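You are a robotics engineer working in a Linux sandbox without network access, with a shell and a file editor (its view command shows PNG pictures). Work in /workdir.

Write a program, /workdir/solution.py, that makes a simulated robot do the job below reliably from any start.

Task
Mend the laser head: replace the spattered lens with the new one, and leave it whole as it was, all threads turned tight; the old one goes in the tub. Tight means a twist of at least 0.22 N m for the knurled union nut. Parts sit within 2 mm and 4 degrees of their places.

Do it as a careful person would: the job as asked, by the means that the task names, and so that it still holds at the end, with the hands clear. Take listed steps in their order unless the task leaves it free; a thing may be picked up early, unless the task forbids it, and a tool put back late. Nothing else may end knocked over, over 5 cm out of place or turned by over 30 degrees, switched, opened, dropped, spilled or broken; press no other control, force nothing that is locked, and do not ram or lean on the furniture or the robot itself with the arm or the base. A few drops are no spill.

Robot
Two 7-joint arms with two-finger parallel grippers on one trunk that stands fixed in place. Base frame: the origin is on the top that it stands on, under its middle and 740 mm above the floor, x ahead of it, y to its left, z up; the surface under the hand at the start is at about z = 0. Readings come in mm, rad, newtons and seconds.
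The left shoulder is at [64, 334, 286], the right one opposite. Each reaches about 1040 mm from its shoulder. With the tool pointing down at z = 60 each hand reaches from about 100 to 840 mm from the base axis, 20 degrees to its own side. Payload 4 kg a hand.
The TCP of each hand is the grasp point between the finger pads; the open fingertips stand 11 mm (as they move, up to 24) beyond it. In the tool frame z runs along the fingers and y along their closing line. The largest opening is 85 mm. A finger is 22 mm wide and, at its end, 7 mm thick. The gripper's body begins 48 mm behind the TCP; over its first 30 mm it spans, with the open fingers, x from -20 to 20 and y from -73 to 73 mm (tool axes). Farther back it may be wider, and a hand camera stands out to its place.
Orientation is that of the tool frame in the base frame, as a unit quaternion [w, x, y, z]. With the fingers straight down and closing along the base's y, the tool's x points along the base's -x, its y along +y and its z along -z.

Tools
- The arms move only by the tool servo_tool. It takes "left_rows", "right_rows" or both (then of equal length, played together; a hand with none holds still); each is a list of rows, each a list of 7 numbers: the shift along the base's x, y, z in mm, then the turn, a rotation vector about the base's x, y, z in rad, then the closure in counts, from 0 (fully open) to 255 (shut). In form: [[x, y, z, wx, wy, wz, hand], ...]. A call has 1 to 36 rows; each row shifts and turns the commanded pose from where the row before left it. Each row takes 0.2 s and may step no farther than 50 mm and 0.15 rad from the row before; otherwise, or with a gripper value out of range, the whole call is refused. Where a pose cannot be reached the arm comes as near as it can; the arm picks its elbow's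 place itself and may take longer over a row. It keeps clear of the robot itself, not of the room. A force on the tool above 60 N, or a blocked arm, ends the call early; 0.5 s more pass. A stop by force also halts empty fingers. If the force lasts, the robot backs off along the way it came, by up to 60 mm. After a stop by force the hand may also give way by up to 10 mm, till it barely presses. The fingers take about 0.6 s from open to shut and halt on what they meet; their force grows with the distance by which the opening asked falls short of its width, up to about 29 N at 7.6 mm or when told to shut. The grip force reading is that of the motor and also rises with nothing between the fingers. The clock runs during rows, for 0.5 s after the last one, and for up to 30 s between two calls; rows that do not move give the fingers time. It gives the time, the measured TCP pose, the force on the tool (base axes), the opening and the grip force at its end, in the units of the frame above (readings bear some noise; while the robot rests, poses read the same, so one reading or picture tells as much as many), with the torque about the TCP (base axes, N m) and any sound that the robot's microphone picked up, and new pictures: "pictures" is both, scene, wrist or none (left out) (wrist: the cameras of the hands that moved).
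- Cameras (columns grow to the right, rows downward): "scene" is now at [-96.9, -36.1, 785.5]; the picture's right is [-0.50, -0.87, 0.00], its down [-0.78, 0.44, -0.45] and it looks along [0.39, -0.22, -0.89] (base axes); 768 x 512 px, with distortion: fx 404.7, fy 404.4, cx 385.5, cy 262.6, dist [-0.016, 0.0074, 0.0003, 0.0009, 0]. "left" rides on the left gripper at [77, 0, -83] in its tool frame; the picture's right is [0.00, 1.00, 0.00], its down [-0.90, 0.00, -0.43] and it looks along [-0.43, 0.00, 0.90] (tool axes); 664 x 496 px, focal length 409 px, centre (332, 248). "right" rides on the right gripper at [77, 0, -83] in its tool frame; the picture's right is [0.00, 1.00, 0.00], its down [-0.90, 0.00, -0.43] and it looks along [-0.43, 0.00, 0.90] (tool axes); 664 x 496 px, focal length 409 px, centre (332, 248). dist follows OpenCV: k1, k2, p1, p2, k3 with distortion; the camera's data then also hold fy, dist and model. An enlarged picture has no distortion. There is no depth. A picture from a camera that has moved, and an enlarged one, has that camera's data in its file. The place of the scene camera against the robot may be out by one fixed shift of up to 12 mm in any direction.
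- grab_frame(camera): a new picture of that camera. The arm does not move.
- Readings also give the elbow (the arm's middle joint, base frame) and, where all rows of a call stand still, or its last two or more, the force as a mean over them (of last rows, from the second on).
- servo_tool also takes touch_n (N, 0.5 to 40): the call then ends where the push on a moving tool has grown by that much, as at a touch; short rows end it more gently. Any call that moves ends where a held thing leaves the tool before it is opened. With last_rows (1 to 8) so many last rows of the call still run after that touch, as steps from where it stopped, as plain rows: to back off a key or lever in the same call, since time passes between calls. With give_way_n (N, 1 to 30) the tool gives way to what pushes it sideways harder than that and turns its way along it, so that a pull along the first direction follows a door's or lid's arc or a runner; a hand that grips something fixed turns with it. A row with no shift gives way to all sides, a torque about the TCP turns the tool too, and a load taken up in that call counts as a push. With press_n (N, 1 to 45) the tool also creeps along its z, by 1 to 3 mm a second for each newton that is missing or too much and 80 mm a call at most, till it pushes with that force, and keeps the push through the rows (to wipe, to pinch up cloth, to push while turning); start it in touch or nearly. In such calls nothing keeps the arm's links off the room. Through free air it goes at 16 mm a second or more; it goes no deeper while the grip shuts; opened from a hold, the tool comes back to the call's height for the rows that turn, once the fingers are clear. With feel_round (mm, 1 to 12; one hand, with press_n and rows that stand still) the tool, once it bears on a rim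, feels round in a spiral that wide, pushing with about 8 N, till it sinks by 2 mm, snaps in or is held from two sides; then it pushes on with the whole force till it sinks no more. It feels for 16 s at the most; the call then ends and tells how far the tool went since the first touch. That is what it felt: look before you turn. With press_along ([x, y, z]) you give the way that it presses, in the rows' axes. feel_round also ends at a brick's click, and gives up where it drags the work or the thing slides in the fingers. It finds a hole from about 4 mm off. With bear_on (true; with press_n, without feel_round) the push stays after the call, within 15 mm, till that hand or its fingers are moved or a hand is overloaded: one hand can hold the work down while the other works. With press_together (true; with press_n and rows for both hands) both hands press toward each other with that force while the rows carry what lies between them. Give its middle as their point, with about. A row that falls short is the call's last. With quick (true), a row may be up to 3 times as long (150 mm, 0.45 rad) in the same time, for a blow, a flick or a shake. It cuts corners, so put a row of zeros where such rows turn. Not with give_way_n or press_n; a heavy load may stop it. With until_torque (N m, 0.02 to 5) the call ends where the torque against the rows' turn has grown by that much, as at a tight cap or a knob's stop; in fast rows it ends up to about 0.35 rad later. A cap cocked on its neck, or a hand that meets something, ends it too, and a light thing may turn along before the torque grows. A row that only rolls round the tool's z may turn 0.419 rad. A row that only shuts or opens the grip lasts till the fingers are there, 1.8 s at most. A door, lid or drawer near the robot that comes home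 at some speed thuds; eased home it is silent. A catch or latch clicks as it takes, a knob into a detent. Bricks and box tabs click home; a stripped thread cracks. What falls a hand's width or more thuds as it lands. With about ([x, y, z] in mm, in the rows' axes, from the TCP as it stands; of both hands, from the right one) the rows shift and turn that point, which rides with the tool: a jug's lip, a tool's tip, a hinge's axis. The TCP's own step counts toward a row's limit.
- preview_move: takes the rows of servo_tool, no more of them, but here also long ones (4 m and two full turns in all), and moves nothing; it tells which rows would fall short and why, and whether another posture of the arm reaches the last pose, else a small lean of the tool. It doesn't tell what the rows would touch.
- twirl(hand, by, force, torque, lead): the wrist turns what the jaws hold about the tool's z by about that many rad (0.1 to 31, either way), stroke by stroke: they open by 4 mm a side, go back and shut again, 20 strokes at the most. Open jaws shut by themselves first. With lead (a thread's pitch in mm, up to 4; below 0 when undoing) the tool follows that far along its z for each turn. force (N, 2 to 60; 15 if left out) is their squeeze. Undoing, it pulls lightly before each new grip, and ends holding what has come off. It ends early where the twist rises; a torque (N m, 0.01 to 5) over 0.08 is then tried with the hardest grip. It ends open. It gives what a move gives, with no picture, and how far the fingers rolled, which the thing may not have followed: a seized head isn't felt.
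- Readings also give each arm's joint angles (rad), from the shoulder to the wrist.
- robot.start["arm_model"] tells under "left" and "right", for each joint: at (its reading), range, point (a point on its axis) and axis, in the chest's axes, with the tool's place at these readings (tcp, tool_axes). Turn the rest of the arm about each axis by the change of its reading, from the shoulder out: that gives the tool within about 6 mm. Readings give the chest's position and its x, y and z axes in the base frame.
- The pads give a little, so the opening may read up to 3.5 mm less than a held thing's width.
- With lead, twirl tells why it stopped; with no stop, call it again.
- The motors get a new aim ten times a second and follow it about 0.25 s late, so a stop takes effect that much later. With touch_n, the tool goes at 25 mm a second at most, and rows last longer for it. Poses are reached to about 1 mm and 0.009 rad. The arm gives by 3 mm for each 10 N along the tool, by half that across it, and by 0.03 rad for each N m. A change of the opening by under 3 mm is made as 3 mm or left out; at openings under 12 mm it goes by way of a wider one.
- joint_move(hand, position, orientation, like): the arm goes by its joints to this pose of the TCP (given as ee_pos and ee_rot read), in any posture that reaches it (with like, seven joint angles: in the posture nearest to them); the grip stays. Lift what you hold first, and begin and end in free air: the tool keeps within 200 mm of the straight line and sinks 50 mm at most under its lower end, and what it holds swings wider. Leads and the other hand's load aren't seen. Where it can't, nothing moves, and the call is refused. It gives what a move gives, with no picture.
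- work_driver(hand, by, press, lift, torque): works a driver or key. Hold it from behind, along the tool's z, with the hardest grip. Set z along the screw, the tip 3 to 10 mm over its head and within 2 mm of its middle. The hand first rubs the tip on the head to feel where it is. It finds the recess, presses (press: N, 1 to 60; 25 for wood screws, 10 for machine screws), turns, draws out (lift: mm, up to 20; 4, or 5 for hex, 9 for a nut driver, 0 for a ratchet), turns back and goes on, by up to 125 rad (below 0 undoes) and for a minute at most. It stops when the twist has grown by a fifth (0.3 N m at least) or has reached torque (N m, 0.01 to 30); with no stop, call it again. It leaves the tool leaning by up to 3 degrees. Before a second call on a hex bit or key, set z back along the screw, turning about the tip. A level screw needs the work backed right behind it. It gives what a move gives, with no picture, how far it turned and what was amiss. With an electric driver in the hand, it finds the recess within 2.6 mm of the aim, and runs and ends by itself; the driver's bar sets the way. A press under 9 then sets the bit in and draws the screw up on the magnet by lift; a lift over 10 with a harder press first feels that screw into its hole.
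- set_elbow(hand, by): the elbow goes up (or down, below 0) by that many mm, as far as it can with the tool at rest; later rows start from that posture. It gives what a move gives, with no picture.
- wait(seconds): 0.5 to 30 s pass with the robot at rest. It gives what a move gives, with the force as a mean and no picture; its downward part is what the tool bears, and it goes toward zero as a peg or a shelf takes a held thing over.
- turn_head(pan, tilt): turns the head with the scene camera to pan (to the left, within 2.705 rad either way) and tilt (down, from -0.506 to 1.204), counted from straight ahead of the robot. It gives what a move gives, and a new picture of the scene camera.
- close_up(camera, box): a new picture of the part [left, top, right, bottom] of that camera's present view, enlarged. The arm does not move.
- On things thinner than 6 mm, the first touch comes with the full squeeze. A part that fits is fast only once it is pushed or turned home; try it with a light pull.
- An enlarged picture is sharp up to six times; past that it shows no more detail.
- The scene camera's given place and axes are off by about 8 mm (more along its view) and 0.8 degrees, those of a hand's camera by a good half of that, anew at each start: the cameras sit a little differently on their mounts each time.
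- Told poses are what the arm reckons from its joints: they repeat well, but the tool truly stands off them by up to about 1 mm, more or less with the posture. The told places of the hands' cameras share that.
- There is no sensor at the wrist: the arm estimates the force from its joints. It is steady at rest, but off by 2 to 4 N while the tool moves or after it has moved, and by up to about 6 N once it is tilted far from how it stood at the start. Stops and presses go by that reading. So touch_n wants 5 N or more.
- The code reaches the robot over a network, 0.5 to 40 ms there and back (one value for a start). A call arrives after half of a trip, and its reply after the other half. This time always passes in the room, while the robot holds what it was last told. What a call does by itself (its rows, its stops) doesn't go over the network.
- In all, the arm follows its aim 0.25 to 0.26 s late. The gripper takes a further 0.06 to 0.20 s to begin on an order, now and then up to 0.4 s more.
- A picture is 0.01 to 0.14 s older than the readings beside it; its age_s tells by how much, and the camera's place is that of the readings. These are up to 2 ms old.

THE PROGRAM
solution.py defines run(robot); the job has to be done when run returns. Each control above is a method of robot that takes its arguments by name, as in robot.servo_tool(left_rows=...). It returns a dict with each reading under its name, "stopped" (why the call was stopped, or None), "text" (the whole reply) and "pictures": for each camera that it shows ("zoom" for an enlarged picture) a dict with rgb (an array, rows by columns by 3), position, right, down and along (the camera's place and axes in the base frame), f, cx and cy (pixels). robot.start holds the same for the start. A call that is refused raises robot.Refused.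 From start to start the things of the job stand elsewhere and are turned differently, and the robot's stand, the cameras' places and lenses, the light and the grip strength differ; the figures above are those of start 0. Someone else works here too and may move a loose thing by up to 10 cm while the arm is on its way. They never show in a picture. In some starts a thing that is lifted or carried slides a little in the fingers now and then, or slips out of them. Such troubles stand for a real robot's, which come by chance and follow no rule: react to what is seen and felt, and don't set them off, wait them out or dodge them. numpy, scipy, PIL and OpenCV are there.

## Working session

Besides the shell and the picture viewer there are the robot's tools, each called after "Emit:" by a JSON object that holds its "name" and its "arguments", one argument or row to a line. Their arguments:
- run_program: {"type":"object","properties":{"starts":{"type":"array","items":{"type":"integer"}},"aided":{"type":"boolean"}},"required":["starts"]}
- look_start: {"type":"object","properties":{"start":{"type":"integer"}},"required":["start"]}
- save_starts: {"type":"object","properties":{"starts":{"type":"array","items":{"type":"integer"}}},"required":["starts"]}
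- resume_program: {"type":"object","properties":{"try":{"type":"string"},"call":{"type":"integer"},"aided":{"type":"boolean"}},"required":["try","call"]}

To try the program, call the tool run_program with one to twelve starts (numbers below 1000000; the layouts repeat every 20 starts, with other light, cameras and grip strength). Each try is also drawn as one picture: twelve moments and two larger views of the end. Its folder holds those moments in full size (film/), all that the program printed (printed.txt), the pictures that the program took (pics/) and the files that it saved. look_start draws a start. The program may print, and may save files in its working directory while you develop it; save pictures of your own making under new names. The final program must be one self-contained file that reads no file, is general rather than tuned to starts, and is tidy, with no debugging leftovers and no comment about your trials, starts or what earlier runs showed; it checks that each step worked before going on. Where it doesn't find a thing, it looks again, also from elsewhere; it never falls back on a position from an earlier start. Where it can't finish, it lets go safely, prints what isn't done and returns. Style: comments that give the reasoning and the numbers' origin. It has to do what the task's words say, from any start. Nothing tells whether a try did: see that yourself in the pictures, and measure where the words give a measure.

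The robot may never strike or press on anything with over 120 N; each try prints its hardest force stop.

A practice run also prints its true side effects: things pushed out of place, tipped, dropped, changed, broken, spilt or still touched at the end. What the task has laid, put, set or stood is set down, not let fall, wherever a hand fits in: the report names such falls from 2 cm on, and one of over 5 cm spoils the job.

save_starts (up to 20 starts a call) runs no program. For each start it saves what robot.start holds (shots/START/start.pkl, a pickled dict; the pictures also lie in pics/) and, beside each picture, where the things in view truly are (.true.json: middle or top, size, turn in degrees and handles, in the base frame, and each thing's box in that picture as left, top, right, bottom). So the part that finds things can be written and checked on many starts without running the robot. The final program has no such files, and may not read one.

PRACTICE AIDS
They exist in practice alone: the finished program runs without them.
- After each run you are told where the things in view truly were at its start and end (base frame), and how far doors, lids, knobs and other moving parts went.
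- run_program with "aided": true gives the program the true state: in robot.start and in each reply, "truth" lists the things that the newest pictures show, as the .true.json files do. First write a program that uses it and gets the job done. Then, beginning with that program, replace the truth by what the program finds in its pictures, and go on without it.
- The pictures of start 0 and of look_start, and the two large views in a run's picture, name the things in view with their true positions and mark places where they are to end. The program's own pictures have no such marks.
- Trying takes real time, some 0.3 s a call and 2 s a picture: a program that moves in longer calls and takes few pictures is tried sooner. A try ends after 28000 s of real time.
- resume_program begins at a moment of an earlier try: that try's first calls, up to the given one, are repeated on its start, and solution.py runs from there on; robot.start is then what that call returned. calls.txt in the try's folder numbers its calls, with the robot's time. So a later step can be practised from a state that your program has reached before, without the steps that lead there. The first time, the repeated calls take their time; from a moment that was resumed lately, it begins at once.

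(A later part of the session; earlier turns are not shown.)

```bash
cd /workdir; head -c 29000 src/f_job.py
```

```text
# ---------------------------------------------------------------- the job

SURE = 0.5          # a part that is there gets 0.7 or more from Part.judge, and other things under 0.3
HIGH = 300.0        # the fingers clear the leaflet and all else with the TCP at this height
LOOSE = 95.0        # loose parts may have been moved unseen, so the hand crosses above the tallest, of 84 mm
STEEPEST = -0.42    # the tool leans 65 degrees at most; beyond that the wrist comes near the bench
STROKES = 6         # of the wrist from end to end, for the nut's four turns
PITCH = 1.5         # of its thread
STROKE_RISE = PITCH * WINDING / np.pi
NUT_FREE = 102.0    # height of the nut's underside when it rests on the neck, off the thread
ROUND_NUT = 66.0    # the opening in which the fingers pass round the nut, 6 mm clear of it
TIGHT = 0.36        # N m: the 0.22 asked for, and the 0.14 by which one reading of the twist may be off

Plan = namedtuple("Plan", "place axes stops")


class Job:
    def __init__(self, robot):
        self.robot = robot
        # The left arm does the work where it can: the tub stands under the right one's shoulder.
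        self.arms = [Arm(robot, "left"), Arm(robot, "right")]
        self.old, self.new = Lens("spattered lens", clean=False), Lens("new lens", clean=True)
        self.nozzle, self.nut = Nozzle("nozzle"), Nut("union nut")
        self.parts = [self.old, self.new, self.nozzle, self.nut]
        self.wanted = [self.new, self.nozzle, self.nut]
        self.stack = [self.old, self.nozzle, self.nut]    # what is on the head, from below
        self.tight = True
        self.laid = False            # whether the old lens was last set down, and did not fall
        self.doubted = [self.new]    # parts that have to be looked for
        self.hints = []              # poses at which a wide look has suggested one of them
        self.shunned = []            # poses of the tool that have come to nothing
        self.bench = None

    # ------------------------------------------------------------ getting to know the bench

    def scene_views(self):
        """The scene camera's view as it stands, then straight ahead and to either side."""
        for pan in (None, 0.0, -0.7, 0.7):
            reply = self.robot.grab_frame(camera="scene") if pan is None else self.robot.turn_head(pan=pan, tilt=1.1)
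            picture = reply["pictures"]["scene"]
            yield View(picture, np.array(picture["position"]), camera_axes(picture), bench_colour(picture))

    def head_shape(self):
        outlines = [raised(part.outline, part.seat) for part in self.stack]
        return Shape(*outlines[1:]) if self.nut in self.stack else Shape(NECK_OUTLINE, *outlines)

    def heads_in(self, view):
        """Where a copper cone stands over a dark nut with bench all round, unlike those drawn on the leaflet."""
        shape, found = self.head_shape(), []
        ring = 100 * np.array([[np.cos(a), np.sin(a), 0] for a in np.arange(24) * np.pi / 12])
        for pixel in spots(view, "copper", 10, 175):
            foot = at(view.on_level(pixel, 175), 0)
            green = view.sample(view.like("bench"), view.project(foot + ring)).mean()
            found.append((green * coverage(view, shape, Pose(foot, UP)), foot))
        return [foot for score, foot in sorted(found, key=lambda f: -f[0]) if score > 0.2 and 90 < foot[0] < 600]

    def find_head(self):
        """Find the head in the scene camera's picture, then with the hand's. Gives the wide views from above it."""
        arm = self.arm
        for each in self.arms:
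            self.rest(each)
        for scene in self.scene_views():
            for foot in self.heads_in(scene)[:2]:
                try:
                    arm.go(at(foot, HIGH), arm.wound(foot, -WINDING))
                    for head in self.heads_in(arm.look())[:1]:
                        return self.calibrate(head)
                except Setback as why:
                    print(f"Looking on, as {why}.")
                self.rest(arm)
        raise Trouble("the laser head was not found")

    def calibrate(self, head):
        """Look at the head from all round, and find the mount of the camera that makes these views agree.

        Gives the wide views, which also show the bench.
        """
        arm, shape = self.arm, self.head_shape()
        windings = np.linspace(-WINDING, WINDING, 4)
        arm.go(at(head, HIGH), arm.wound(head, -WINDING))
        shots = []
        for height, winding in [(HIGH, w) for w in windings] + [(220.0, w) for w in windings[::-1]]:
            arm.go(at(head, height))
            arm.wind(winding)
            view = arm.look() if height == HIGH else arm.look_at(at(head, shape.height - 45), 60)
            shots.append((view, arm.place, arm.axes))

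        def apply(x):
            """x: the mount's shift and turn, the head's place, and the arm's own small error in each view."""
            camera = arm.camera[0] + x[:3], arm.camera[1] @ turn(x[3:6])
            for k, (view, place, axes) in enumerate(shots):
                view.eye, view.axes = place + axes @ camera[0] + at(x[8 + 2 * k:], 0), axes @ camera[1]
            return camera, Pose(at(head[:2] + x[6:8], 0), UP)

        def errors(x, edges, spread):
            pose = apply(x)[1]
            off = np.concatenate([misfit(view, pose, e) for (view, _, _), e in zip(shots, edges)]) / spread
            return np.r_[0.45 * np.sign(off) * np.sqrt(np.log1p(off ** 2)), x / expected]

        # The task gives about 4 mm and 8 mrad for the mount, and up to 1 mm for the arm.
        expected = np.r_[[4.0] * 3, [0.008] * 3, 30, 30, [0.3] * (2 * len(shots))]
        x = np.zeros(len(expected))
        for reach in (14, 10, 6, 4, 2.5, 1.5, 1, 0.8):
            pose = apply(x)[1]
            edges = [find_edges(view, shape, pose, reach) for view, _, _ in shots]
            x = least_squares(errors, x, x_scale=expected, args=(edges, reach / 5), max_nfev=5).x
        camera, pose = apply(x)
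        agree = np.mean([(abs(misfit(view, pose, e)) < 0.5).sum() / max(e.tried, 1)
                         for (view, _, _), e in zip(shots, edges)])
        dbg("calib", arm.side, x[:3], x[3:6] * 1000, pose.foot, abs(x[8:]).max(), agree)  #D
        if agree < 0.4:
            raise Setback("the views of the head do not agree")
        arm.camera, arm.head = camera, pose.foot
        return [view for view, _, _ in shots[:4]]

    def prepare(self):
        """Map the bench, and calibrate both hands' cameras while the whole head is there to do it on."""
        left, right = self.arms
        views = self.find_head()
        self.bench, right.head = Bench(views, left.head), left.head
        self.bench.tub = next(filter(None, (find_tub(view, left.head) for view in views)), None)
        for part in self.stack:
            self.note(part, Pose(at(left.head, part.seat), UP))
        best = best_sighting(found for view in views for found in self.sightings(view, self.new))
        if best.sure > SURE:
            self.note(self.new, best.pose)
        dbg_truth("first", self.new, best)  #D
        try:
            self.use(right)
            self.calibrate(left.head)
        except Setback as why:
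            print(f"The right camera stays as it was given, as {why}.")

    # ------------------------------------------------------------ keeping track of the parts

    def note(self, part, pose):
        """Record where a part was seen, whether that is on the head, and whether it sits right there."""
        part.pose, offset = pose, norm((pose.foot - self.arm.head)[:2])
        highest = NUT_FREE if part is self.nut and not self.tight else part.seat
        part.seated = offset < 2.5 and pose.tilt < 0.05 and part.seat - 3 < pose.foot[2] < highest + 3
        on_head = norm((part.middle - self.arm.head)[:2]) < 45 and part.middle[2] > 85
        if on_head and part not in self.stack:
            self.stack.append(part)
        elif not on_head and part in self.stack:
            self.stack.remove(part)
        self.doubted = [p for p in self.doubted if p is not part]

    def in_tub(self):
        old, tub = self.old, self.bench.tub
        return bool(tub) and old is not self.arm.load and old.middle[2] < TUB_RIM and in_box(
            old.middle[:2], *tub, TUB_HALF - 8)

    def screens(self, part):
        """What may hide a part from the camera: the head's neck and the other parts."""
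        arm = self.arm
        others = [(p.shape, arm.grip.carried_by(arm.place, arm.axes) if p is arm.load else p.pose)
                  for p in self.parts if p is not part and p.pose]
        return others + [(Shape(NECK_OUTLINE), Pose(arm.head, UP))]

    def sightings(self, view, part):
        """Where this picture shows the part, nearly whole, on the bench or on the head; the likeliest first."""
        def on_bench(pixel):
            place = view.on_level(pixel, part.patch[1])
            return norm(place[:2]) < 850 and self.bench.fixed[cells(place)] < 60

        def on_head(pixel):
            return norm((view.on_level(pixel, part.seat + part.patch[0]) - self.arm.head)[:2]) < 45

        twins = [p.pose for p in self.parts if p is not part and p.colour == part.colour and p not in self.doubted]
        found = [each for level, possible in ((0.0, on_bench), (part.seat, on_head))
                 for each in part.sightings(view, level, possible, self.screens(part))
                 if view.shows(view.project(part.shape.points(each.pose))).mean() > 0.75
                 and not any(part.alike(each.pose, twin, 12) for twin in twins)]
        return sorted(found, key=lambda each: -each.sure - 0.05 * each.pose.axis[2])

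    def close_view(self, part):
        return self.arm.look_at(part.middle, max(part.shape.radius + 20, part.shape.height * 0.7))

    def see(self, part):
        """Measure the part where it should be; if it is not just there, it has to be looked for."""
        best = part.judge(self.close_view(part), part.pose, 6.0, self.screens(part))
        dbg_truth("see", part, best)  #D
        if best.sure < SURE or not part.alike(best.pose, part.pose, 10, 0.3):
            self.doubted.append(part)
            raise Setback(f"the {part.name} is not where it should be")
        self.note(part, best.pose)

    def look_about(self):
        """A wide look before the hand goes down, as someone may have moved a thing into its way."""
        view, moved = self.arm.look(), []
        for part in self.parts:
            if part.pose and part not in self.stack and part is not self.arm.load:
                if coverage(view, part.shape, part.pose, self.screens(part)) < 0.4:
                    best = best_sighting(self.sightings(view, part))
                    if best.sure > 0.6 and 10 < norm(best.pose.foot - part.pose.foot) < 130 and not any(
                            part.alike(best.pose, other, 10) for other in self.hints):
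                        dbg_truth("about", part, best)  #D
                        part.pose = best.pose
                        self.hints.append(best.pose)
                        self.doubted.append(part)
                        moved.append(part.name)
        tub = find_tub(view, self.bench.head)
        if tub and (not self.bench.tub or norm(tub[0] - self.bench.tub[0]) > 25):
            self.bench.tub = tub
            moved.append("tub")
        if moved:
            raise Setback(f"the {' and the '.join(moved)} seemed to have been moved")

    def stand_round(self, place, heights):
        """Bring a camera to each side of this place in turn, at these heights, with whichever arm gets there."""
        for height, winding in product(heights, (0.8, -0.8, -WINDING + 0.1, WINDING - 0.1)):
            for arm in [self.arm] if self.arm.load else self.arms:
                above = at(place, height)
                if arm.reaches(above, FINGERS_DOWN):
                    self.use(arm)
                    if not arm.load:
                        arm.open_to(85)
                    best = self.best_of([(0.0, above, arm.wound(above, winding))], self.room(), arm.gap, 0.0)
                    if best:
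                        self.travel(best)
                        yield arm
                        break

    def likely_places(self, last, colour, radius):
        """Where to look for a thing: where it was, round the head, where the scene camera hints, and farther out."""
        def places():
            yield from (last, self.bench.head)
            self.rest(self.arm)
            for scene in list(self.scene_views()):
                for pixel in spots(scene, colour, radius, 10)[:3]:
                    yield scene.on_level(pixel, 10)
            for x, y in ((-60, 170), (-60, -170), (120, 280), (120, -280), (40, 420), (40, -420)):
                yield self.bench.head + [x, y, 0]

        tried = []
        for place in places():
            if all(norm((place - other)[:2]) > 50 for other in tried) and self.bench.fixed[cells(place)] < 150:
                tried.append(place)
                yield place

    def inspect(self, part):
        """How a part lies shows only from near by, and one view can mislead: two from different sides must agree."""
        views, guesses, best, screens = [], [part.pose], best_sighting([]), self.screens(part)
        for _ in self.stand_round(part.middle, (max(part.middle[2] + part.depth + 20, LOOSE + 35), HIGH)):
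            views.append(self.close_view(part))
            guesses += [found.pose for found in self.sightings(views[-1], part)[:2]]
            for guess in guesses if len(views) > 1 else []:
                a, b = sorted((part.judge(view, guess, 5.0, screens) for view in views), key=lambda f: f.sure)[-2:]
                if part.alike(a.pose, b.pose, 6, 0.15):
                    best = best_sighting([best, Sighting(a.sure, b.pose)])
            if best.sure > 0.65 or len(views) == 4 or (len(views) == 3 and best.sure < 0.3):
                break
        dbg_truth("inspect", part, best)  #D
        return best

    def search(self, part):
        last, inspected = part.middle if part.pose else self.bench.head, []
        for place in self.likely_places(last, part.colour, part.patch[1]):
            for arm in self.stand_round(place, [HIGH]):
                rough = best_sighting(found for found in self.sightings(arm.look(), part)
                                      if sum(part.alike(found.pose, other, 25) for other in inspected) < 2)
                dbg_truth("rough", part, rough)  #D
                if rough.sure > 0.35:
                    part.pose = rough.pose
                    inspected.append(rough.pose)
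                    best = self.inspect(part)
                    if best.sure > SURE:
                        return self.note(part, best.pose)
        raise Trouble(f"the {part.name} was not found")

    def locate_tub(self):
        last = at(self.bench.tub[0], 0) if self.bench.tub else self.bench.head
        for place in self.likely_places(last, "red", 50):
            for arm in self.stand_round(place, (170.0, HIGH)):
                tub = find_tub(arm.look(), place)
                dbg("tub", tub)  #D
                if tub:
                    self.bench.tub = tub
                    return
        raise Trouble("the tub was not found")

    # ------------------------------------------------------------ getting about

    def room(self, without=None):
        return Room(self.bench.heights([p for p in self.parts if p.pose and p not in (without, self.arm.load)]))

    def route(self, arm, goal, room):
        """Stops up, across and down to the goal's poses, as low as keeps 20 mm from everything; or None."""
        points = hand_points(arm.gap)
        if arm.load:
            points = np.vstack([points, arm.load.shape.points(arm.grip)])
        (start, start_axes), (end, end_axes) = arm.aim, goal[0]
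        lowest = LOOSE - min((points @ axes.T)[:, 2].min() for axes in (start_axes, end_axes))
        heights = [0.0] * (norm(end - start) < 30) + [*np.arange(lowest, HIGH, 25), HIGH]
        over_head = [(at(self.bench.head, HIGH), arm.wound(self.bench.head, 0.0))]
        ways = [(z, [], z) for z in heights] + [(a, over_head, b) for a in (lowest, HIGH) for b in (lowest, HIGH)]
        tries = []
        for first, detour, last in ways:
            stops = [(at(start, max(start[2], first)), start_axes), *detour, (at(end, max(end[2], last)), end_axes)]
            crossing = arm.path(stops, 15.0)[len(arm.path(stops[:1], 15.0)) - 1:]
            if tries.count(bool(detour)) < 2 and all(arm.reaches(*stop) for stop in stops[1:]) and (
                    first == last == HIGH or all(room.clearance(p + points @ a.T) >= 20 for p, a in crossing)):
                if arm.can_follow(stops + goal):
                    return stops + goal[:1]
                tries.append(bool(detour))
        return None

    def travel(self, plan):
        arm, stops, step = self.arm, plan.stops, 30.0 if self.arm.load else 45.0
        if plan.place[2] < LOOSE < stops[-2][0][2]:
            arm.follow(arm.path(stops[:-1], step))
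            self.look_about()
            stops = stops[-1:]
        arm.follow(arm.path(stops, step))

    def go_to(self, place, axes):
        stops = self.route(self.arm, [(place, axes)], self.room())
        if not stops:
            raise Setback(f"the {self.arm.side} arm finds no way there")
        self.travel(Plan(place, axes, stops))

    def rest(self, arm):
        """Up, and out to its own side, where it is clear of the other arm and of the scene camera's view."""
        place = np.array([280.0, arm.sign * 660.0, 430.0])
        goal = [(place, arm.wound(place, 0.0))]
        if norm(arm.aim[0] - place) > 10:
            stops = self.bench and self.route(arm, goal, self.room())
            arm.follow(arm.path(stops or [(at(arm.aim[0], max(arm.aim[0][2], HIGH)), arm.aim[1])] + goal))

    def use(self, arm):
        if arm is not self.arm:
            self.rest(self.arm)
            self.arm = arm

    def ranked(self, arm, choices, room, gap, back):
        """Those of these (cost, place, axes) that are in reach and clear up to back mm behind, the best first."""
        points, found = hand_points(gap), []
        for cost, place, axes in choices:
            winding = abs(arm.winding(place, axes))
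            if axes[2, 2] < STEEPEST and arm.reaches(place, axes) and winding <= WINDING:
                clear = min(room.clearance(place - b * axes[:, 2] + points @ axes.T) for b in (0, back / 2, back))
                failed = sum(norm(place - p) < 15 and norm(turn_of(axes @ a.T)) < 0.5 for p, a in self.shunned)
                if clear:
                    found.append((cost + winding + 40 / clear + 25 * failed, place, axes))
        return sorted(found, key=lambda choice: choice[0])

    def best_of(self, choices, room, gap, back):
        """The best choice that the working arm truly gets to, with the way to back mm behind it."""
        ranked, whole_room, refused = self.ranked(self.arm, choices, room, gap, back), self.room(), []
        for cost, place, axes in ranked:
            if len(refused) < 8 and all(norm(place - p) > 30 or norm(turn_of(axes @ a.T)) > 0.3 for p, a in refused):
                stops = self.route(self.arm, [(place - back * axes[:, 2], axes), (place, axes)], whole_room)
                if stops:
                    dbg("best", self.arm.side, cost, place, self.arm.winding(place, axes), axes[:, 2], len(ranked))  #D
                    return Plan(place, axes, stops)
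                refused.append((place, axes))
        return None

    # ------------------------------------------------------------ picking up

    def grasps(self, part, pose, leans):
        """Grips with the fingers closing across the part's axis, and leant from it by these angles."""
        for heading in np.arctan2(pose.axis[1], pose.axis[0]) + np.arange(24) * np.pi / 12:
            for lean in {*leans, *(-np.array(leans))}:
                axes = pose.axes @ tool_axes(heading) @ turn([0, lean, 0])
                yield 15 * angle_between(axes[:, 2], -UP), part.grasp(pose, axes), axes

    def approach(self, part, gap):
        """Bring a hand to just behind a grip on the part, and give that grip.

        Best is a square grip. A leant one can still stand the part up; any other can lay it down anew,
        on its side and turned so that the next grip is such a one.
        """
        room, side = self.room(part), np.pi / 2 + part.sag
        kinds = [[0.0], [*np.arange(part.lean, 0.1, -0.2)], [side - 0.3, side, side + 0.3, np.pi - part.lean]]
        for leans in [sum(kinds, [np.pi])] if part is self.old else kinds:    # any way up will do in the tub
            choices = list(self.grasps(part, part.pose, leans))
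            for arm in self.arms:
                if self.ranked(arm, choices, room, gap, part.depth):
                    self.use(arm)
                    arm.open_to(gap)
                    best = self.best_of(choices, room, gap, part.depth)
                    if best:
                        self.travel(best)
                        return best
        self.doubted.append(part)
        raise Setback(f"no hand gets at the {part.name}")

    def pick(self, part):
        gap = max(part.width + 12, 2 * part.shape.radius + 8)
        expected = part.pose
        plan = self.approach(part, gap)
        self.see(part)
        if norm(part.pose.foot - expected.foot) > 6 or angle_between(part.pose.axis, expected.axis) > 0.12:
            raise Setback(f"the {part.name} lies otherwise than it seemed")
        arm, axes = self.arm, plan.axes
        if max(part.pose.tilt, expected.tilt) > 0.05:
            axes = turn(swing(expected.axis, part.pose.axis)) @ axes
        place = part.grasp(part.pose, axes)
        self.shunned.append((place, axes))
        self.reach_in(part, place, axes)
        self.take(part)
        self.shunned.pop()
        arm.go(arm.aim[0] + 20 * UP, step=6.0)

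    def reach_in(self, part, place, axes):
        """Line up with a grip and go in along the fingers, gently."""
        arm = self.arm
        arm.go(place - np.dot(place - arm.aim[0], axes[:, 2]) * axes[:, 2], axes)
        if arm.go(place, step=5.0, touch_n=7) and norm(arm.place - place) > 3:
            raise Setback(f"the fingers met something on their way to the {part.name}")

    def take(self, part):
        arm = self.arm
        arm.open_to(0)
        if abs(arm.gap - part.width) > 3.5:
            self.doubted.append(part)
            raise Setback(f"the fingers did not close on the {part.name}")
        arm.load, arm.grip = part, part.pose.seen_from(arm.place, arm.axes)
        self.laid &= part is not self.old
        if part in self.stack:
            self.stack.remove(part)

    def check_grip(self):
        """Measure how the load sits in the fingers, for it may slide or swing there at any time."""
        arm, part = self.arm, self.arm.load
        guess = arm.grip.carried_by(arm.place, arm.axes)
        view = arm.look_at(guess.point(part.shape.height / 2), max(part.shape.radius + 14, part.shape.height * 0.75))
        best = part.judge(view, guess, 6.0, self.screens(part))
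        if best.sure < 0.6:
            pads = arm.place + (fingertip(arm.gap) - 5) * arm.axes[:, 2]
            swung = [guess.seen_from(pads, np.eye(3)).carried_by(pads + 5 * arm.axes[:, 2], turn(a * arm.axes[:, 1]))
                     for a in (-0.6, -0.3, 0.0, 0.3, 0.6)]
            best = best_sighting([best] + [part.judge(view, pose, 10.0, self.screens(part)) for pose in swung])
        dbg_truth("grip", part, best)  #D
        if best.sure > 0.35:
            arm.grip = best.pose.seen_from(arm.place, arm.axes)
        dbg("   in hand", arm.grip.foot, np.degrees(arm.grip.axis[:2]))  #D

    # ------------------------------------------------------------ putting down

    def holding_at(self, pose, axes):
        """The tool's place, and its axes near these, that bring the load to this pose."""
        grip = self.arm.grip
        axes = turn(swing(axes @ grip.axis, pose.axis)) @ axes
        return pose.foot - axes @ grip.foot, axes

    def lower(self, pose, looks):
        """Bring the load down to this pose, looking at it at these heights. Tells how high it met something."""
        arm = self.arm
        for height in looks:
            if arm.go(*self.holding_at(pose.lifted(height), arm.aim[1]), step=5.0, touch_n=7):
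                break
            self.check_grip()
        else:
            arm.go(*self.holding_at(pose.lifted(height), arm.aim[1]))
            arm.go(arm.aim[0] - (height + 6) * UP, step=2.0, touch_n=6)
        return arm.grip.carried_by(arm.place, arm.axes).foot[2] - pose.foot[2]

    def release(self):
        arm, part = self.arm, self.arm.load
        arm.load = None
        self.laid |= part is self.old
        self.note(part, arm.grip.carried_by(arm.place, arm.axes))
        self.doubted.append(part)    # until it has been seen there
        arm.open_to(part.width + 12)
        arm.advance(-part.depth, step=15.0)
        self.see(part)

    def ways_to_rest(self, spot, room):
        """(cost, place, axes) for the load at this spot: upright if the grip allows, else ready to be stood up."""
        arm, part = self.arm, self.arm.load
        for heading in np.arange(12) * np.pi / 6:
            axes = tool_axes(heading)
            toward = axes @ arm.grip.axis
            lying = part.shape.resting(spot, part.lying(np.arctan2(toward[1], toward[0])))
            yield (0.0, *self.holding_at(part.shape.resting(spot, UP), axes))
            if part is self.old:
                # It may lie any way in the tub, and a leant hand reaches farther.
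                for cost, axis in ((0.0, -UP), (10.0, lying.axis), (15.0, unit(UP + 0.4 * unit(arm.shoulder - spot)))):
                    yield (cost, *self.holding_at(part.shape.resting(spot, axis), axes))
            elif abs(toward[2]) < 0.9:
                then = self.ranked(arm, self.grasps(part, lying, [part.lean]), room, part.width + 12, part.depth)
                yield (40 + (then[0][0] if then else 60), *self.holding_at(lying, axes))

    def set_down(self, spots_wanted):
        """Rest the load on the best of these (cost, place) that the hand can reach."""
        arm, part = self.arm, self.arm.load
        self.check_grip()
        room = self.room()
        choices = [(cost + extra, place, axes) for cost, spot in spots_wanted
                   for extra, place, axes in self.ways_to_rest(spot, room)]
        best = self.best_of(choices, room, part.width + 12, 45.0)
        if not best:
            raise Setback(f"there is no way to set the {part.name} down")
        pose = arm.grip.carried_by(best.place, best.axes)
        self.travel(best)
        short = self.lower(pose, [12.0])
        dbg("set down", part.name, pose.foot, pose.axis, short)  #D
        if short > 8:
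            self.shunned.append(best[:2])
            raise Setback(f"the {part.name} met something on its way down")
        self.release()

    def park(self):
        """On a bare place near the head, with room round it for the hand and for a neighbour that gets moved."""
        bare, free = distance_to(~self.bench.bare), distance_to(self.room().heights > 0)
        from_head = np.linalg.norm(GRID - self.bench.head[:2], axis=-1)
        from_shoulder = np.linalg.norm(GRID - self.arms[0].shoulder[:2], axis=-1)
        cost = 0.03 * from_head - 0.15 * np.minimum(free, 90) - 0.1 * np.minimum(bare, 60)
        cost[(bare < 32) | (free < 45) | (GRID[..., 0] < 110) | (FROM_ARM < 250) | (from_shoulder > 680)] = np.inf
        found = []
        while len(found) < 6 and np.isfinite(cost.min()):
            best = np.unravel_index(cost.argmin(), cost.shape)
            found.append((cost[best], at(GRID[best], 0)))
            cost[np.linalg.norm(GRID - GRID[best], axis=-1) < 60] = np.inf
        self.set_down(found)

    def put_in_tub(self):
        self.locate_tub()
        self.set_down([(0.0, at(self.bench.tub[0], TUB_FLOOR))])

    def look_at_head(self):
        """Tells whether the head bears what it should, and finds its axis afresh with the arm as it stands now."""
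        arm, shape = self.arm, self.head_shape()
        view = arm.look_at(at(arm.head, (shape.height + 99) / 2), 35 + (shape.height - 99) / 3)
        pose, agree = fit(view, shape, Pose(arm.head, UP), STANDING, 2.5)
        dbg("head", pose.foot, agree)  #D
        if agree > SURE:
            arm.head = pose.foot
        return agree > SURE

    def put_on_head(self):
        arm, part = self.arm, self.arm.load
        self.check_grip()
        if angle_between(arm.grip.axis, -UP) > 0.12:
            return self.park()    # to take it again, squarely
        pose = Pose(at(arm.head, NUT_FREE if part is self.nut else part.seat), UP)
        # It starts clear over what is on the head, with a last look just before it has to fit in.
        looks = [100.0, 72.0
```

```bash
cd /workdir; tail -c +28500 src/f_job.py
```

```text
f agree > SURE:
            arm.head = pose.foot
        return agree > SURE

    def put_on_head(self):
        arm, part = self.arm, self.arm.load
        self.check_grip()
        if angle_between(arm.grip.axis, -UP) > 0.12:
            return self.park()    # to take it again, squarely
        pose = Pose(at(arm.head, NUT_FREE if part is self.nut else part.seat), UP)
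        # It starts clear over what is on the head, with a last look just before it has to fit in.
        looks = [100.0, 72.0] if part is self.nut else [25.0, 10.0]
        axes = arm.wound(pose.foot, WINDING - 0.4 if part is self.nut else 0.0)
        self.go_to(*self.holding_at(pose.lifted(looks[0]), axes))
        for _ in range(4):
            short = self.lower(pose, looks)
            dbg("on head", part.name, short, arm.force)  #D
            if short < 2:
                break
            arm.go(arm.aim[0] + 8 * UP)
            looks = [short + 8]
        self.release()
        if part.seated and part is not self.nut:
            self.look_at_head()

    # ------------------------------------------------------------ the union nut

    def close_on_nut(self):
        self.arm.open_to(self.nut.width - 10)    # the full squeeze comes at 7.6 mm short
        dbg("close", self.arm.place, self.arm.gap, self.arm.force, self.arm.torque)  #D
        if abs(self.arm.gap - self.nut.width) > 4.5:
            self.doubted.append(self.nut)
            raise Setback("the fingers did not close on the union nut")

    def reach_round_nut(self, by):
        """Get the open fingers deep round the nut, with room to swivel them so far about it.

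        A hard twist needs the whole of the pads on the nut, so the hand leans to pass beside the nozzle's tip.
        """
        self.use(self.arms[0])
        arm, nut, room = self.arm, self.nut, self.room(self.nut)
        arm.open_to(ROUND_NUT)
        choices = [(cost, *grip) for cost, *grip in self.grasps(nut, Pose(at(arm.head, nut.pose.foot[2]), UP), [0.6])
                   if self.ranked(arm, [(cost, *swivelled(*grip, arm.head, by))], room, ROUND_NUT, nut.depth)]
        best = self.best_of(choices, room, ROUND_NUT, nut.depth)
        if not best:
            raise Setback("the hand does not get round the union nut")
        self.travel(best)
        self.reach_in(nut, best.place, best.axes)

    def leave_nut(self):
        self.arm.open_to(ROUND_NUT)
        self.arm.advance(-self.nut.depth, step=15.0)

    def loosen(self):
        """The twist rises over the last 0.3 rad of the thread, so this frees it with plenty to spare."""
        self.reach_round_nut(0.8)
        self.close_on_nut()
        self.tight = self.nut.seated = False
        self.arm.swivel(0.8)
        self.leave_nut()

    def tighten(self):
        """Turn on in small steps until the nut has twice held against the twist.

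        The torque reading drifts by 0.3 N m as the joints move, so the twist is taken as its drop on letting go.
        """
        self.reach_round_nut(-1.0)
        arm, twists = self.arm, []
        while len(twists) < 14 and not self.tight:
            self.close_on_nut()
            arm.swivel(-0.07)
            holding = arm.twist
            arm.open_to(self.nut.width + 6)
            twists.append(holding - arm.twist)
            self.tight = sum(twist > TIGHT for twist in twists) >= 2
        dbg("twists", np.array(twists), arm.force)  #D
        self.leave_nut()

    def feel_tip(self, winding):
        """Only a square grip gives long strokes. Touch the nozzle's tip with the palm, to grip as deep as it allows."""
        self.use(self.arms[0])
        arm = self.arm
        arm.open_to(ROUND_NUT)
        self.go_to(at(arm.head, 225), arm.wound(arm.head, winding))
        arm.go(at(arm.head, 152), step=5.0, touch_n=7)
        arm.go(at(arm.head, 140), step=1.5, touch_n=6)
        dbg("tip", arm.place, arm.force)  #D
        if arm.place[2] > 148:    # the tip is 192 mm up and the palm 48 mm behind the TCP
            self.doubted.append(self.nut)
            raise Setback("the hand met something over the head")
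        return arm.place[2] + 0.5

    def regrip(self, winding, height):
        """Let go of the nut, wind the wrist, and take it again."""
        arm = self.arm
        arm.open_to(ROUND_NUT)
        arm.go(at(arm.head, height + 1))
        arm.wind(winding)
        arm.go(at(arm.head, height))
        self.close_on_nut()

    def nut_is_free(self):
        """Pull 4 mm: on its thread the nut holds the hand back with some 10 N, and off it, it comes along."""
        arm = self.arm
        start = arm.place[2]
        arm.advance(-4.0, step=2.0)
        dbg("pull", arm.place[2] - start, arm.force, arm.gap)  #D
        free = arm.place[2] - start > 2.8 and arm.force[2] > -4
        arm.advance(4.0, step=2.0)
        return free

    def unscrew(self):
        first_pull = STROKES if self.tight else 0
        self.loosen()
        arm, lowest = self.arm, self.feel_tip(-WINDING)
        for count in range(2 * STROKES):
            self.regrip(-WINDING, lowest)
            if count >= first_pull and self.nut_is_free():
                self.nut.pose = Pose(at(arm.head, NUT_FREE), UP)
                self.take(self.nut)
                arm.go(arm.aim[0] + 25 * UP, step=5.0)
                self.check_grip()
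                arm.go(arm.aim[0] + 85 * UP, step=10.0)
                return
            arm.roll(2 * WINDING, rise=STROKE_RISE)
        raise Setback("the union nut does not come off")

    def screw_down(self):
        """Turn the nut down until the twist rises; the reading errs in motion, so that counts only near the seat."""
        lowest, arm = self.feel_tip(WINDING), self.arm
        to_go = 2 * np.pi * (self.nut.pose.foot[2] - self.nut.seat) / PITCH    # good to 5 rad
        for _ in range(2 * STROKES):
            self.regrip(WINDING, lowest + STROKE_RISE)
            stopped = arm.roll(-2 * WINDING, rise=-STROKE_RISE, until_torque=0.3)
            to_go -= WINDING - arm.winding(arm.place, arm.axes)
            dbg("stroke", stopped, to_go, arm.torque, arm.force)  #D
            if to_go < (5 if stopped else -5):
                break
        arm.open_to(ROUND_NUT)
        arm.go(at(arm.head, 220))

    def screw_tight(self):
        for _ in range(4):
            self.screw_down()
            self.see(self.nut)
            self.tighten()
            self.see(self.nut)
            if self.tight:
                return    # if it was seen to be still high, it is cocked, and will be taken off again
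        self.nut.seated = False
        raise Setback("the union nut does not get tight")

    # ------------------------------------------------------------ what to do next

    def in_order(self):
        """Whether all that is on the head belongs there and sits right."""
        return self.stack == self.wanted[:len(self.stack)] and all(part.seated for part in self.stack)

    def step(self):
        """Do the next thing that the state of the work calls for. Tells whether the job is done."""
        load, due = self.arm.load, self.wanted[len(self.stack):][:1]
        doubted = [part for part in self.doubted if part not in self.stack[:-1]]
        dbg("STEP load", load and load.name, [p.name + "?" * (not p.seated) for p in self.stack], [p.name for p in doubted])  #D
        if load is self.old:
            self.put_in_tub()
        elif load:
            (self.put_on_head if self.in_order() and load in due else self.park)()
        elif doubted:
            self.search(doubted[0])
        elif not self.in_order():
            top = self.stack[-1]
            threaded = top is self.nut and norm((top.pose.foot - self.arm.head)[:2]) < 4 and top.pose.foot[2] < 108
            self.unscrew() if threaded else self.pick(top)
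        elif not self.in_tub():
            self.pick(self.old)
        elif due:
            self.pick(*due)
        elif not self.tight:
            self.screw_tight()
        elif not self.laid:
            self.pick(self.old)    # it fell into the tub, and is to be set down there
        else:
            self.locate_tub()
            self.see(self.old)
            return self.in_tub()
        return False

    def back_off(self):
        """After a setback: out of touch with whatever the hand has met."""
        arm = self.arm
        if arm.load:
            arm.go(arm.aim[0] + 15 * UP, step=5.0)
        elif arm.aim[0][2] < 200:
            arm.open_to(min(arm.gap + 12, 85))
            arm.advance(-40, step=10.0)

    def work(self):
        self.prepare()
        setbacks = 0
        # With nothing amiss the job takes 15 steps, and a fall adds up to six.
        for _ in range(100):
            try:
                if self.step():
                    return
                continue
            except Slip as slip:
                over_head = norm((slip.part.middle - self.bench.head)[:2]) < 80    # then it may have struck it
                self.doubted += [slip.part] + self.stack[-1:] * over_head
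                print(f"Looking for it, as {slip}.")
                dbg("SLIP", slip, slip.part.pose.foot)  #D
            except (Setback, self.robot.Refused) as why:
                print(f"Once more, as {why}.")
                dbg("SETBACK", why)  #D
            setbacks += 1
            if setbacks > 30:
                break
            try:
                self.back_off()
            except Slip as slip:
                self.doubted.append(slip.part)
            except Setback:
                pass
        raise Trouble("too much went wrong")

    def let_go(self):
        """Park what the hand still holds; failing that, lower it until it rests on something, and leave it there."""
        arm = self.arm
        with suppress(Setback, self.robot.Refused):
            self.park()
        if arm.load:
            with suppress(Setback, self.robot.Refused):
                arm.go(at(arm.aim[0], 15.0), step=5.0, touch_n=6)
            arm.load = None
            arm.open_to(85)

    def wind_up(self):
        """Empty the hands and take them clear, and tell what is left undone."""
        try:
            if self.arm.load:
                self.let_go()
            self.rest(self.arm)
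        except (Setback, self.robot.Refused) as why:
            print(f"While clearing up, {why}.")
        undone = [f"the {part.name} is not in its place on the head" for part in self.wanted
                  if part not in self.stack or not part.seated]
        undone += ["the union nut is not tight"] * (not self.tight)
        undone += ["the spattered lens is not set down in the tub"] * (not (self.laid and self.in_tub()))
        print("Not done: " + "; ".join(undone) + "." if undone else "The laser head is mended.")
        dbg("DONE", undone)  #D


def run(robot):
    robot = dbg_robot(robot)  #D
    job = Job(robot)
    dbg_job(job)  #D
    try:
        job.work()
    except Exception as why:    # whatever it is, the hands must not be left holding or touching anything
        print(f"Stopping, as {why}.")
        dbg("TROUBLE", why, traceback.format_exc())  #D
    job.wind_up()
```

```bash
cd /workdir; cat dev/dbg.py dev/lg.sh dev/sh.py dev/ed.py dev/x4.py; ls runs | tail -30; diff <(cat src/[a-z]_*.py dev/dbg.py) solution.py && echo same
```

```text
import pickle, time, traceback, builtins, sys
np.set_printoptions(suppress=True, precision=2, linewidth=250)
_out = open('out.txt', 'w'); _S = dict(t=0, truth=[], n=0, calls=0, job=None, T={})
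def dbg(*a):
    builtins.print('%6.1f #%d' % (_S['t'], _S['calls']), *[round(float(x), 2) if isinstance(x, (float, np.floating)) else x for x in a], file=_out, flush=True)
_N = {'nozzle': 'welding nozzle', 'union nut': 'knurled union nut'}
def dbg_truth(tag, part, best):
    sure, pose = best
    if pose is None: return dbg(tag.upper(), part.name, 'none')
    t = [t for t in _S['truth'] if t['name'] == _N.get(part.name, part.name)]
    c = pose.point(part.shape.height / 2)
    dbg(tag.upper(), part.name, 'c', c, 'tilt', np.degrees(pose.tilt), 'sure', sure, *(['ERR', (c - t[0]['centre']).round(1), 'true tilt', t[0]['tilt']] if t else []))
def dbg_view(arm, view, picture):
    j = _S['job']; f = sys._getframe(2).f_code.co_name
    pic = dict(picture); pic['rgb'] = cv2.imencode('.jpg', picture['rgb'], [cv2.IMWRITE_JPEG_QUALITY, 97, cv2.IMWRITE_JPEG_SAMPLING_FACTOR, cv2.IMWRITE_JPEG_SAMPLING_FACTOR_444])[1]
    e = dict(pic=pic, tag=f, eye=view.eye, axes=view.axes, green=arm.green, place=arm.place, R=arm.axes, gap=arm.gap, truth=_S['truth'], side=arm.side, load=arm.load and arm.load.name, grip=arm.grip and tuple(arm.grip), poses={p.name: p.pose and tuple(p.pose) for p in j.parts}, head=arm.head, t=_S['t'])
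    with open('log.pkl', 'ab') as o: pickle.dump(e, o)
    dbg('pic', _S['n'], f); _S['n'] += 1
    return view
def dbg_job(job): _S['job'] = job
class _Proxy:
    def __init__(s, robot): s._r = robot; s.start = robot.start; s.Refused = robot.Refused
    def __getattr__(s, name):
        f = getattr(s._r, name)
        def call(**kw):
            r = f(**kw); _S['calls'] += 1
            _S['t'] = r.get('time_s', _S['t'])
            if r.get('truth') is not None:
                _S['truth'] = r['truth']
                for t in r['truth']:
                    c = np.array(t.get('centre', t.get('top'))); o = _S['T'].get(t['name']); j = _S['job']
                    held = j and j.arm.load and _N.get(j.arm.load.name, j.arm.load.name) == t['name']
                    if o is not None and not held and o[1] is False and norm(c - o[0]) > 7: dbg('MOVED', t['name'], o[0], c, t.get('tilt'), 'hand', j.arm.place)
                    _S['T'][t['name']] = (c, bool(held))
            if name == 'servo_tool':
                sd = 'left' if 'left_rows' in kw else 'right'; _S['q'] = (sd, np.array(r[sd + '_joint angles']), np.array(r[sd + '_elbow']))
                if _S.get('verbose') or ('short' in r['text'] and not r['stopped']): dbg('   q', *_S['q'], r[sd + '_ee_pos'], len(kw[sd + '_rows']), [l[:200] for l in r['text'].split('\n') if 'short' in l])
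            if r['stopped']: dbg('   stopped:', r['stopped'][:140])
            if name == 'preview_move' and 'every row' not in r['text']: dbg('   preview:', r['text'][:140])
            if name == 'servo_tool':
                for l in r['text'].split('\n'):
                    if any(w in l for w in ('sound', 'thud', 'click', 'crack', 'heard')): dbg('   ', l[:150])
            return r
        return call
def dbg_robot(robot): return _Proxy(robot)
_run = run
def run(robot):
    try: _run(robot)
    except Exception:
        dbg('CRASH', traceback.format_exc()); raise
#!/bin/bash
# short log: dev/lg.sh RUNPREFIX [pattern]
for d in /workdir/runs/$1*; do echo "== $(basename $d)"; grep -E "${2:-SLIP|SETBACK|TROUBLE|CRASH|DONE|MOVED|Error|preview|thud|crack}" $d/out.txt | cut -c1-${3:-170}; done
exec(open('/workdir/dev/vt.py').read())
ims=[]; P=parts()
for a in sys.argv[1:]:
    if '_' in a: L=load(a); continue
    e=L[int(a.rstrip('p'))]; v=viewof(e)
    im=draw(v,[(P[n].shape,Pose(*p)) for n,p in e['poses'].items() if p and n!=e['load']] if a.endswith('p') else [])
    cv2.putText(im,'%s %s'%(a,e['tag']),(5,20),0,0.6,(255,255,0),2); ims.append(im)
sheet(ims,c=2 if len(ims) in(2,4) else 3 if len(ims)>1 else 1)
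def sub(path, old, new):
    path='/workdir/src/'+path
    s=open(path).read(); assert s.count(old)==1,(path,old,s.count(old)); open(path,'w').write(s.replace(old,new))
def _run(robot):
    robot = dbg_robot(robot); job = Job(robot); dbg_job(job)
    left=job.arm
    views = job.find_head(); job.bench=Bench(views,left.head)
    for part in job.stack: job.note(part, Pose(at(left.head, part.seat), UP))
    arm=left; nut=job.nut
    arm.go(at(arm.head,300)); arm.wind(0.0)
    def raw(tag,row,n=35):
        r=robot.wait(seconds=1); arm.note(r); p,a=arm.place,arm.axes
        r=robot.servo_tool(left_rows=[row+[0]]*n); r=robot.wait(seconds=1); arm.note(r)
        dbg(tag,'want',np.array(row[:3])*n,np.array(row[3:])*n*1000,'got',arm.place-p,turn_of(arm.axes@a.T)*1000)
    for k in range(3): raw('z.03',[0,0,0.03,0,0,0])
    for k in range(2): raw('z.06',[0,0,0.06,0,0,0])
    for k in range(2): raw('z.14',[0,0,0.14,0,0,0])
    for k in range(2): raw('w.0004',[0,0,0,0.0004,0,0])
    for k in range(2): raw('w-.0004',[0,0,0,-0.0004,0,0])
    for k in range(2):
        raw('roll+',[0,0,0.033,0,0,0.06]); raw('roll-',[0,0,0.033,0,0,-0.06])
    arm.aim=arm.place,arm.axes
    job.reach_round_nut(0.8); job.close_on_nut(); arm.swivel(0.8)
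    def tq(): return (arm.torque + np.cross(arm.place - arm.head, arm.force) / 1000)[2]
    for k in range(14):
        a=[arm.swivel(-0.02) for _ in range(4)]; h=heading_of(arm.axes); f=arm.force; g=arm.gap
        arm.open_to(60); b=tq(); dh=heading_of(arm.axes)-h
        dbg('probe',np.array(a),'open',b,'diff',a[-1]-b,'spring',dh*1000,f,arm.force,g)
        job.close_on_nut()
    job.leave_nut(); job.rest(arm)
015_start5
015_start7
016_start25
016_start5
017_start0
017_start5
018_start0
018_start1
018_start2
018_start3
018_start4
018_start5
018_start6
018_start7
018_start8
018_start9
019_start10
019_start11
019_start12
019_start13
019_start14
019_start15
019_start16
019_start4
019_start6
019_start7
019_start8
019_start9
020_start13
020_start14
same
```

Emit:
{"name": "run_program", "arguments": {
  "starts": [14,17,18,19,13,4],
  "aided": true
}}

```text
start 14: the program ran to its end; ended at 535 s after 315 calls; force stops 0; side effects: none; picture: runs/021_start14/film.png
truly, at the start (base frame, mm): new lens middle [68.0, 97.0, 8.0], turned 42.0 degrees; welding nozzle middle [225.0, 100.0, 150.0], turned -90.0 degrees; knurled union nut middle [225.0, 100.0, 114.0], turned -90.0 degrees; used tub top [225.0, -85.0, 4.0], turned -90.0 degrees; laser head leaflet middle [502.0, 85.0, 133.0], turned -98.0 degrees; optics pad middle [220.0, 270.0, 3.0], turned -90.0 degrees; tub middle [225.0, -85.0, 16.0], turned -90.0 degrees
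truly, at the end (base frame, mm): welding nozzle middle [225.0, 99.0, 150.0], turned -86.0 degrees; knurled union nut middle [225.0, 100.0, 114.0], turned 27.0 degrees; spattered lens middle [225.0, -84.0, 12.0], turned -61.0 degrees; used tub top [225.0, -85.0, 4.0], turned -90.0 degrees
The laser head is mended.

start 17: the program ran to its end; ended at 554 s after 321 calls; force stops 0; side effects: none; picture: runs/021_start17/film.png
truly, at the start (base frame, mm): new lens middle [325.0, 207.0, 14.0], turned -29.0 degrees; welding nozzle middle [225.0, 50.0, 150.0], turned -90.0 degrees; knurled union nut middle [225.0, 50.0, 114.0], turned -90.0 degrees; used tub top [225.0, -135.0, 4.0], turned -90.0 degrees; laser head leaflet middle [573.0, -83.0, 133.0], turned -100.0 degrees; tub middle [225.0, -135.0, 16.0], turned -90.0 degrees; optics pad middle [297.0, 182.0, 3.0], turned -55.0 degrees
truly, at the end (base frame, mm): welding nozzle middle [225.0, 50.0, 150.0], turned -102.0 degrees; knurled union nut middle [225.0, 50.0, 114.0], turned 12.0 degrees; spattered lens middle [227.0, -135.0, 12.0], turned -60.0 degrees; used tub top [225.0, -135.0, 4.0], turned -90.0 degrees
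Looking for it, as the union nut slipped out of the fingers.
The laser head is mended.

start 18: the program ran to its end; ended at 541 s after 309 calls; force stops 0; side effects: none; picture: runs/021_start18/film.png
truly, at the start (base frame, mm): new lens middle [113.0, 3.0, 8.0], turned -157.0 degrees; welding nozzle middle [275.0, 50.0, 150.0], turned -90.0 degrees; knurled union nut middle [275.0, 50.0, 114.0], turned -90.0 degrees; used tub top [275.0, -135.0, 4.0], turned -90.0 degrees; laser head leaflet middle [491.0, 15.0, 133.0], turned -100.0 degrees; optics pad middle [270.0, 220.0, 3.0], turned -90.0 degrees; tub middle [275.0, -135.0, 16.0], turned -90.0 degrees
truly, at the end (base frame, mm): welding nozzle middle [274.0, 49.0, 150.0], turned -101.0 degrees; knurled union nut middle [275.0, 50.0, 114.0], turned 65.0 degrees; spattered lens middle [277.0, -135.0, 12.0], turned -60.0 degrees; used tub top [275.0, -135.0, 4.0], turned -90.0 degrees
The laser head is mended.

start 19: the program ran to its end; ended at 587 s after 344 calls; force stops 0; side effects: none; picture: runs/021_start19/film.png
truly, at the start (base frame, mm): new lens middle [395.0, 160.0, 8.0], turned -74.0 degrees; welding nozzle middle [275.0, -50.0, 150.0], turned -90.0 degrees; knurled union nut middle [275.0, -50.0, 114.0], turned -90.0 degrees; used tub top [275.0, -235.0, 4.0], turned -90.0 degrees; laser head leaflet middle [514.0, -101.0, 133.0], turned -97.0 degrees; optics pad middle [270.0, 120.0, 3.0], turned -90.0 degrees; tub middle [275.0, -235.0, 16.0], turned -90.0 degrees
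truly, at the end (base frame, mm): welding nozzle middle [275.0, -50.0, 150.0], turned -73.0 degrees; knurled union nut middle [275.0, -50.0, 114.0], turned 48.0 degrees; spattered lens middle [275.0, -235.0, 12.0], turned -60.0 degrees; used tub top [275.0, -235.0, 4.0], turned -90.0 degrees
Once more, as the new lens is not where it should be.
The laser head is mended.

start 13: the program ran to its end; ended at 586 s after 344 calls; force stops 0; side effects: none; picture: runs/021_start13/film.png
truly, at the start (base frame, mm): new lens middle [268.0, -9.0, 8.0], turned 81.0 degrees; welding nozzle middle [175.0, 0.0, 150.0], turned -90.0 degrees; knurled union nut middle [175.0, 0.0, 114.0], turned -90.0 degrees; used tub top [175.0, -185.0, 4.0], turned -90.0 degrees; laser head leaflet middle [461.0, 53.0, 133.0], turned -105.0 degrees
truly, at the end (base frame, mm): welding nozzle middle [175.0, 1.0, 150.0], turned -100.0 degrees; knurled union nut middle [175.0, 0.0, 114.0], turned 75.0 degrees; spattered lens middle [175.0, -185.0, 12.0], turned -45.0 degrees; used tub top [175.0, -185.0, 4.0], turned -90.0 degrees
Once more, as the new lens lies otherwise than it seemed.
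Once more, as the new lens seemed to have been moved.
The laser head is mended.

start 4: the program ran to its end; ended at 588 s after 345 calls; force stops 0; side effects: none; picture: runs/021_start4/film.png
truly, at the start (base frame, mm): new lens middle [157.0, 242.0, 11.0], turned -123.0 degrees; welding nozzle middle [275.0, 50.0, 150.0], turned -90.0 degrees; knurled union nut middle [275.0, 50.0, 114.0], turned -90.0 degrees; used tub top [275.0, -135.0, 4.0], turned -90.0 degrees; tub middle [275.0, -135.0, 16.0], turned -90.0 degrees; laser head leaflet middle [557.0, 70.0, 133.0], turned -106.0 degrees; optics pad middle [202.0, 202.0, 3.0], turned -68.0 degrees
truly, at the end (base frame, mm): welding nozzle middle [275.0, 50.0, 150.0], turned -88.0 degrees; knurled union nut middle [275.0, 50.0, 114.0], turned 74.0 degrees; spattered lens middle [276.0, -136.0, 12.0], turned -60.0 degrees; used tub top [275.0, -135.0, 4.0], turned -90.0 degrees
Looking for it, as the new lens slipped out of the fingers.
The laser head is mended.
```

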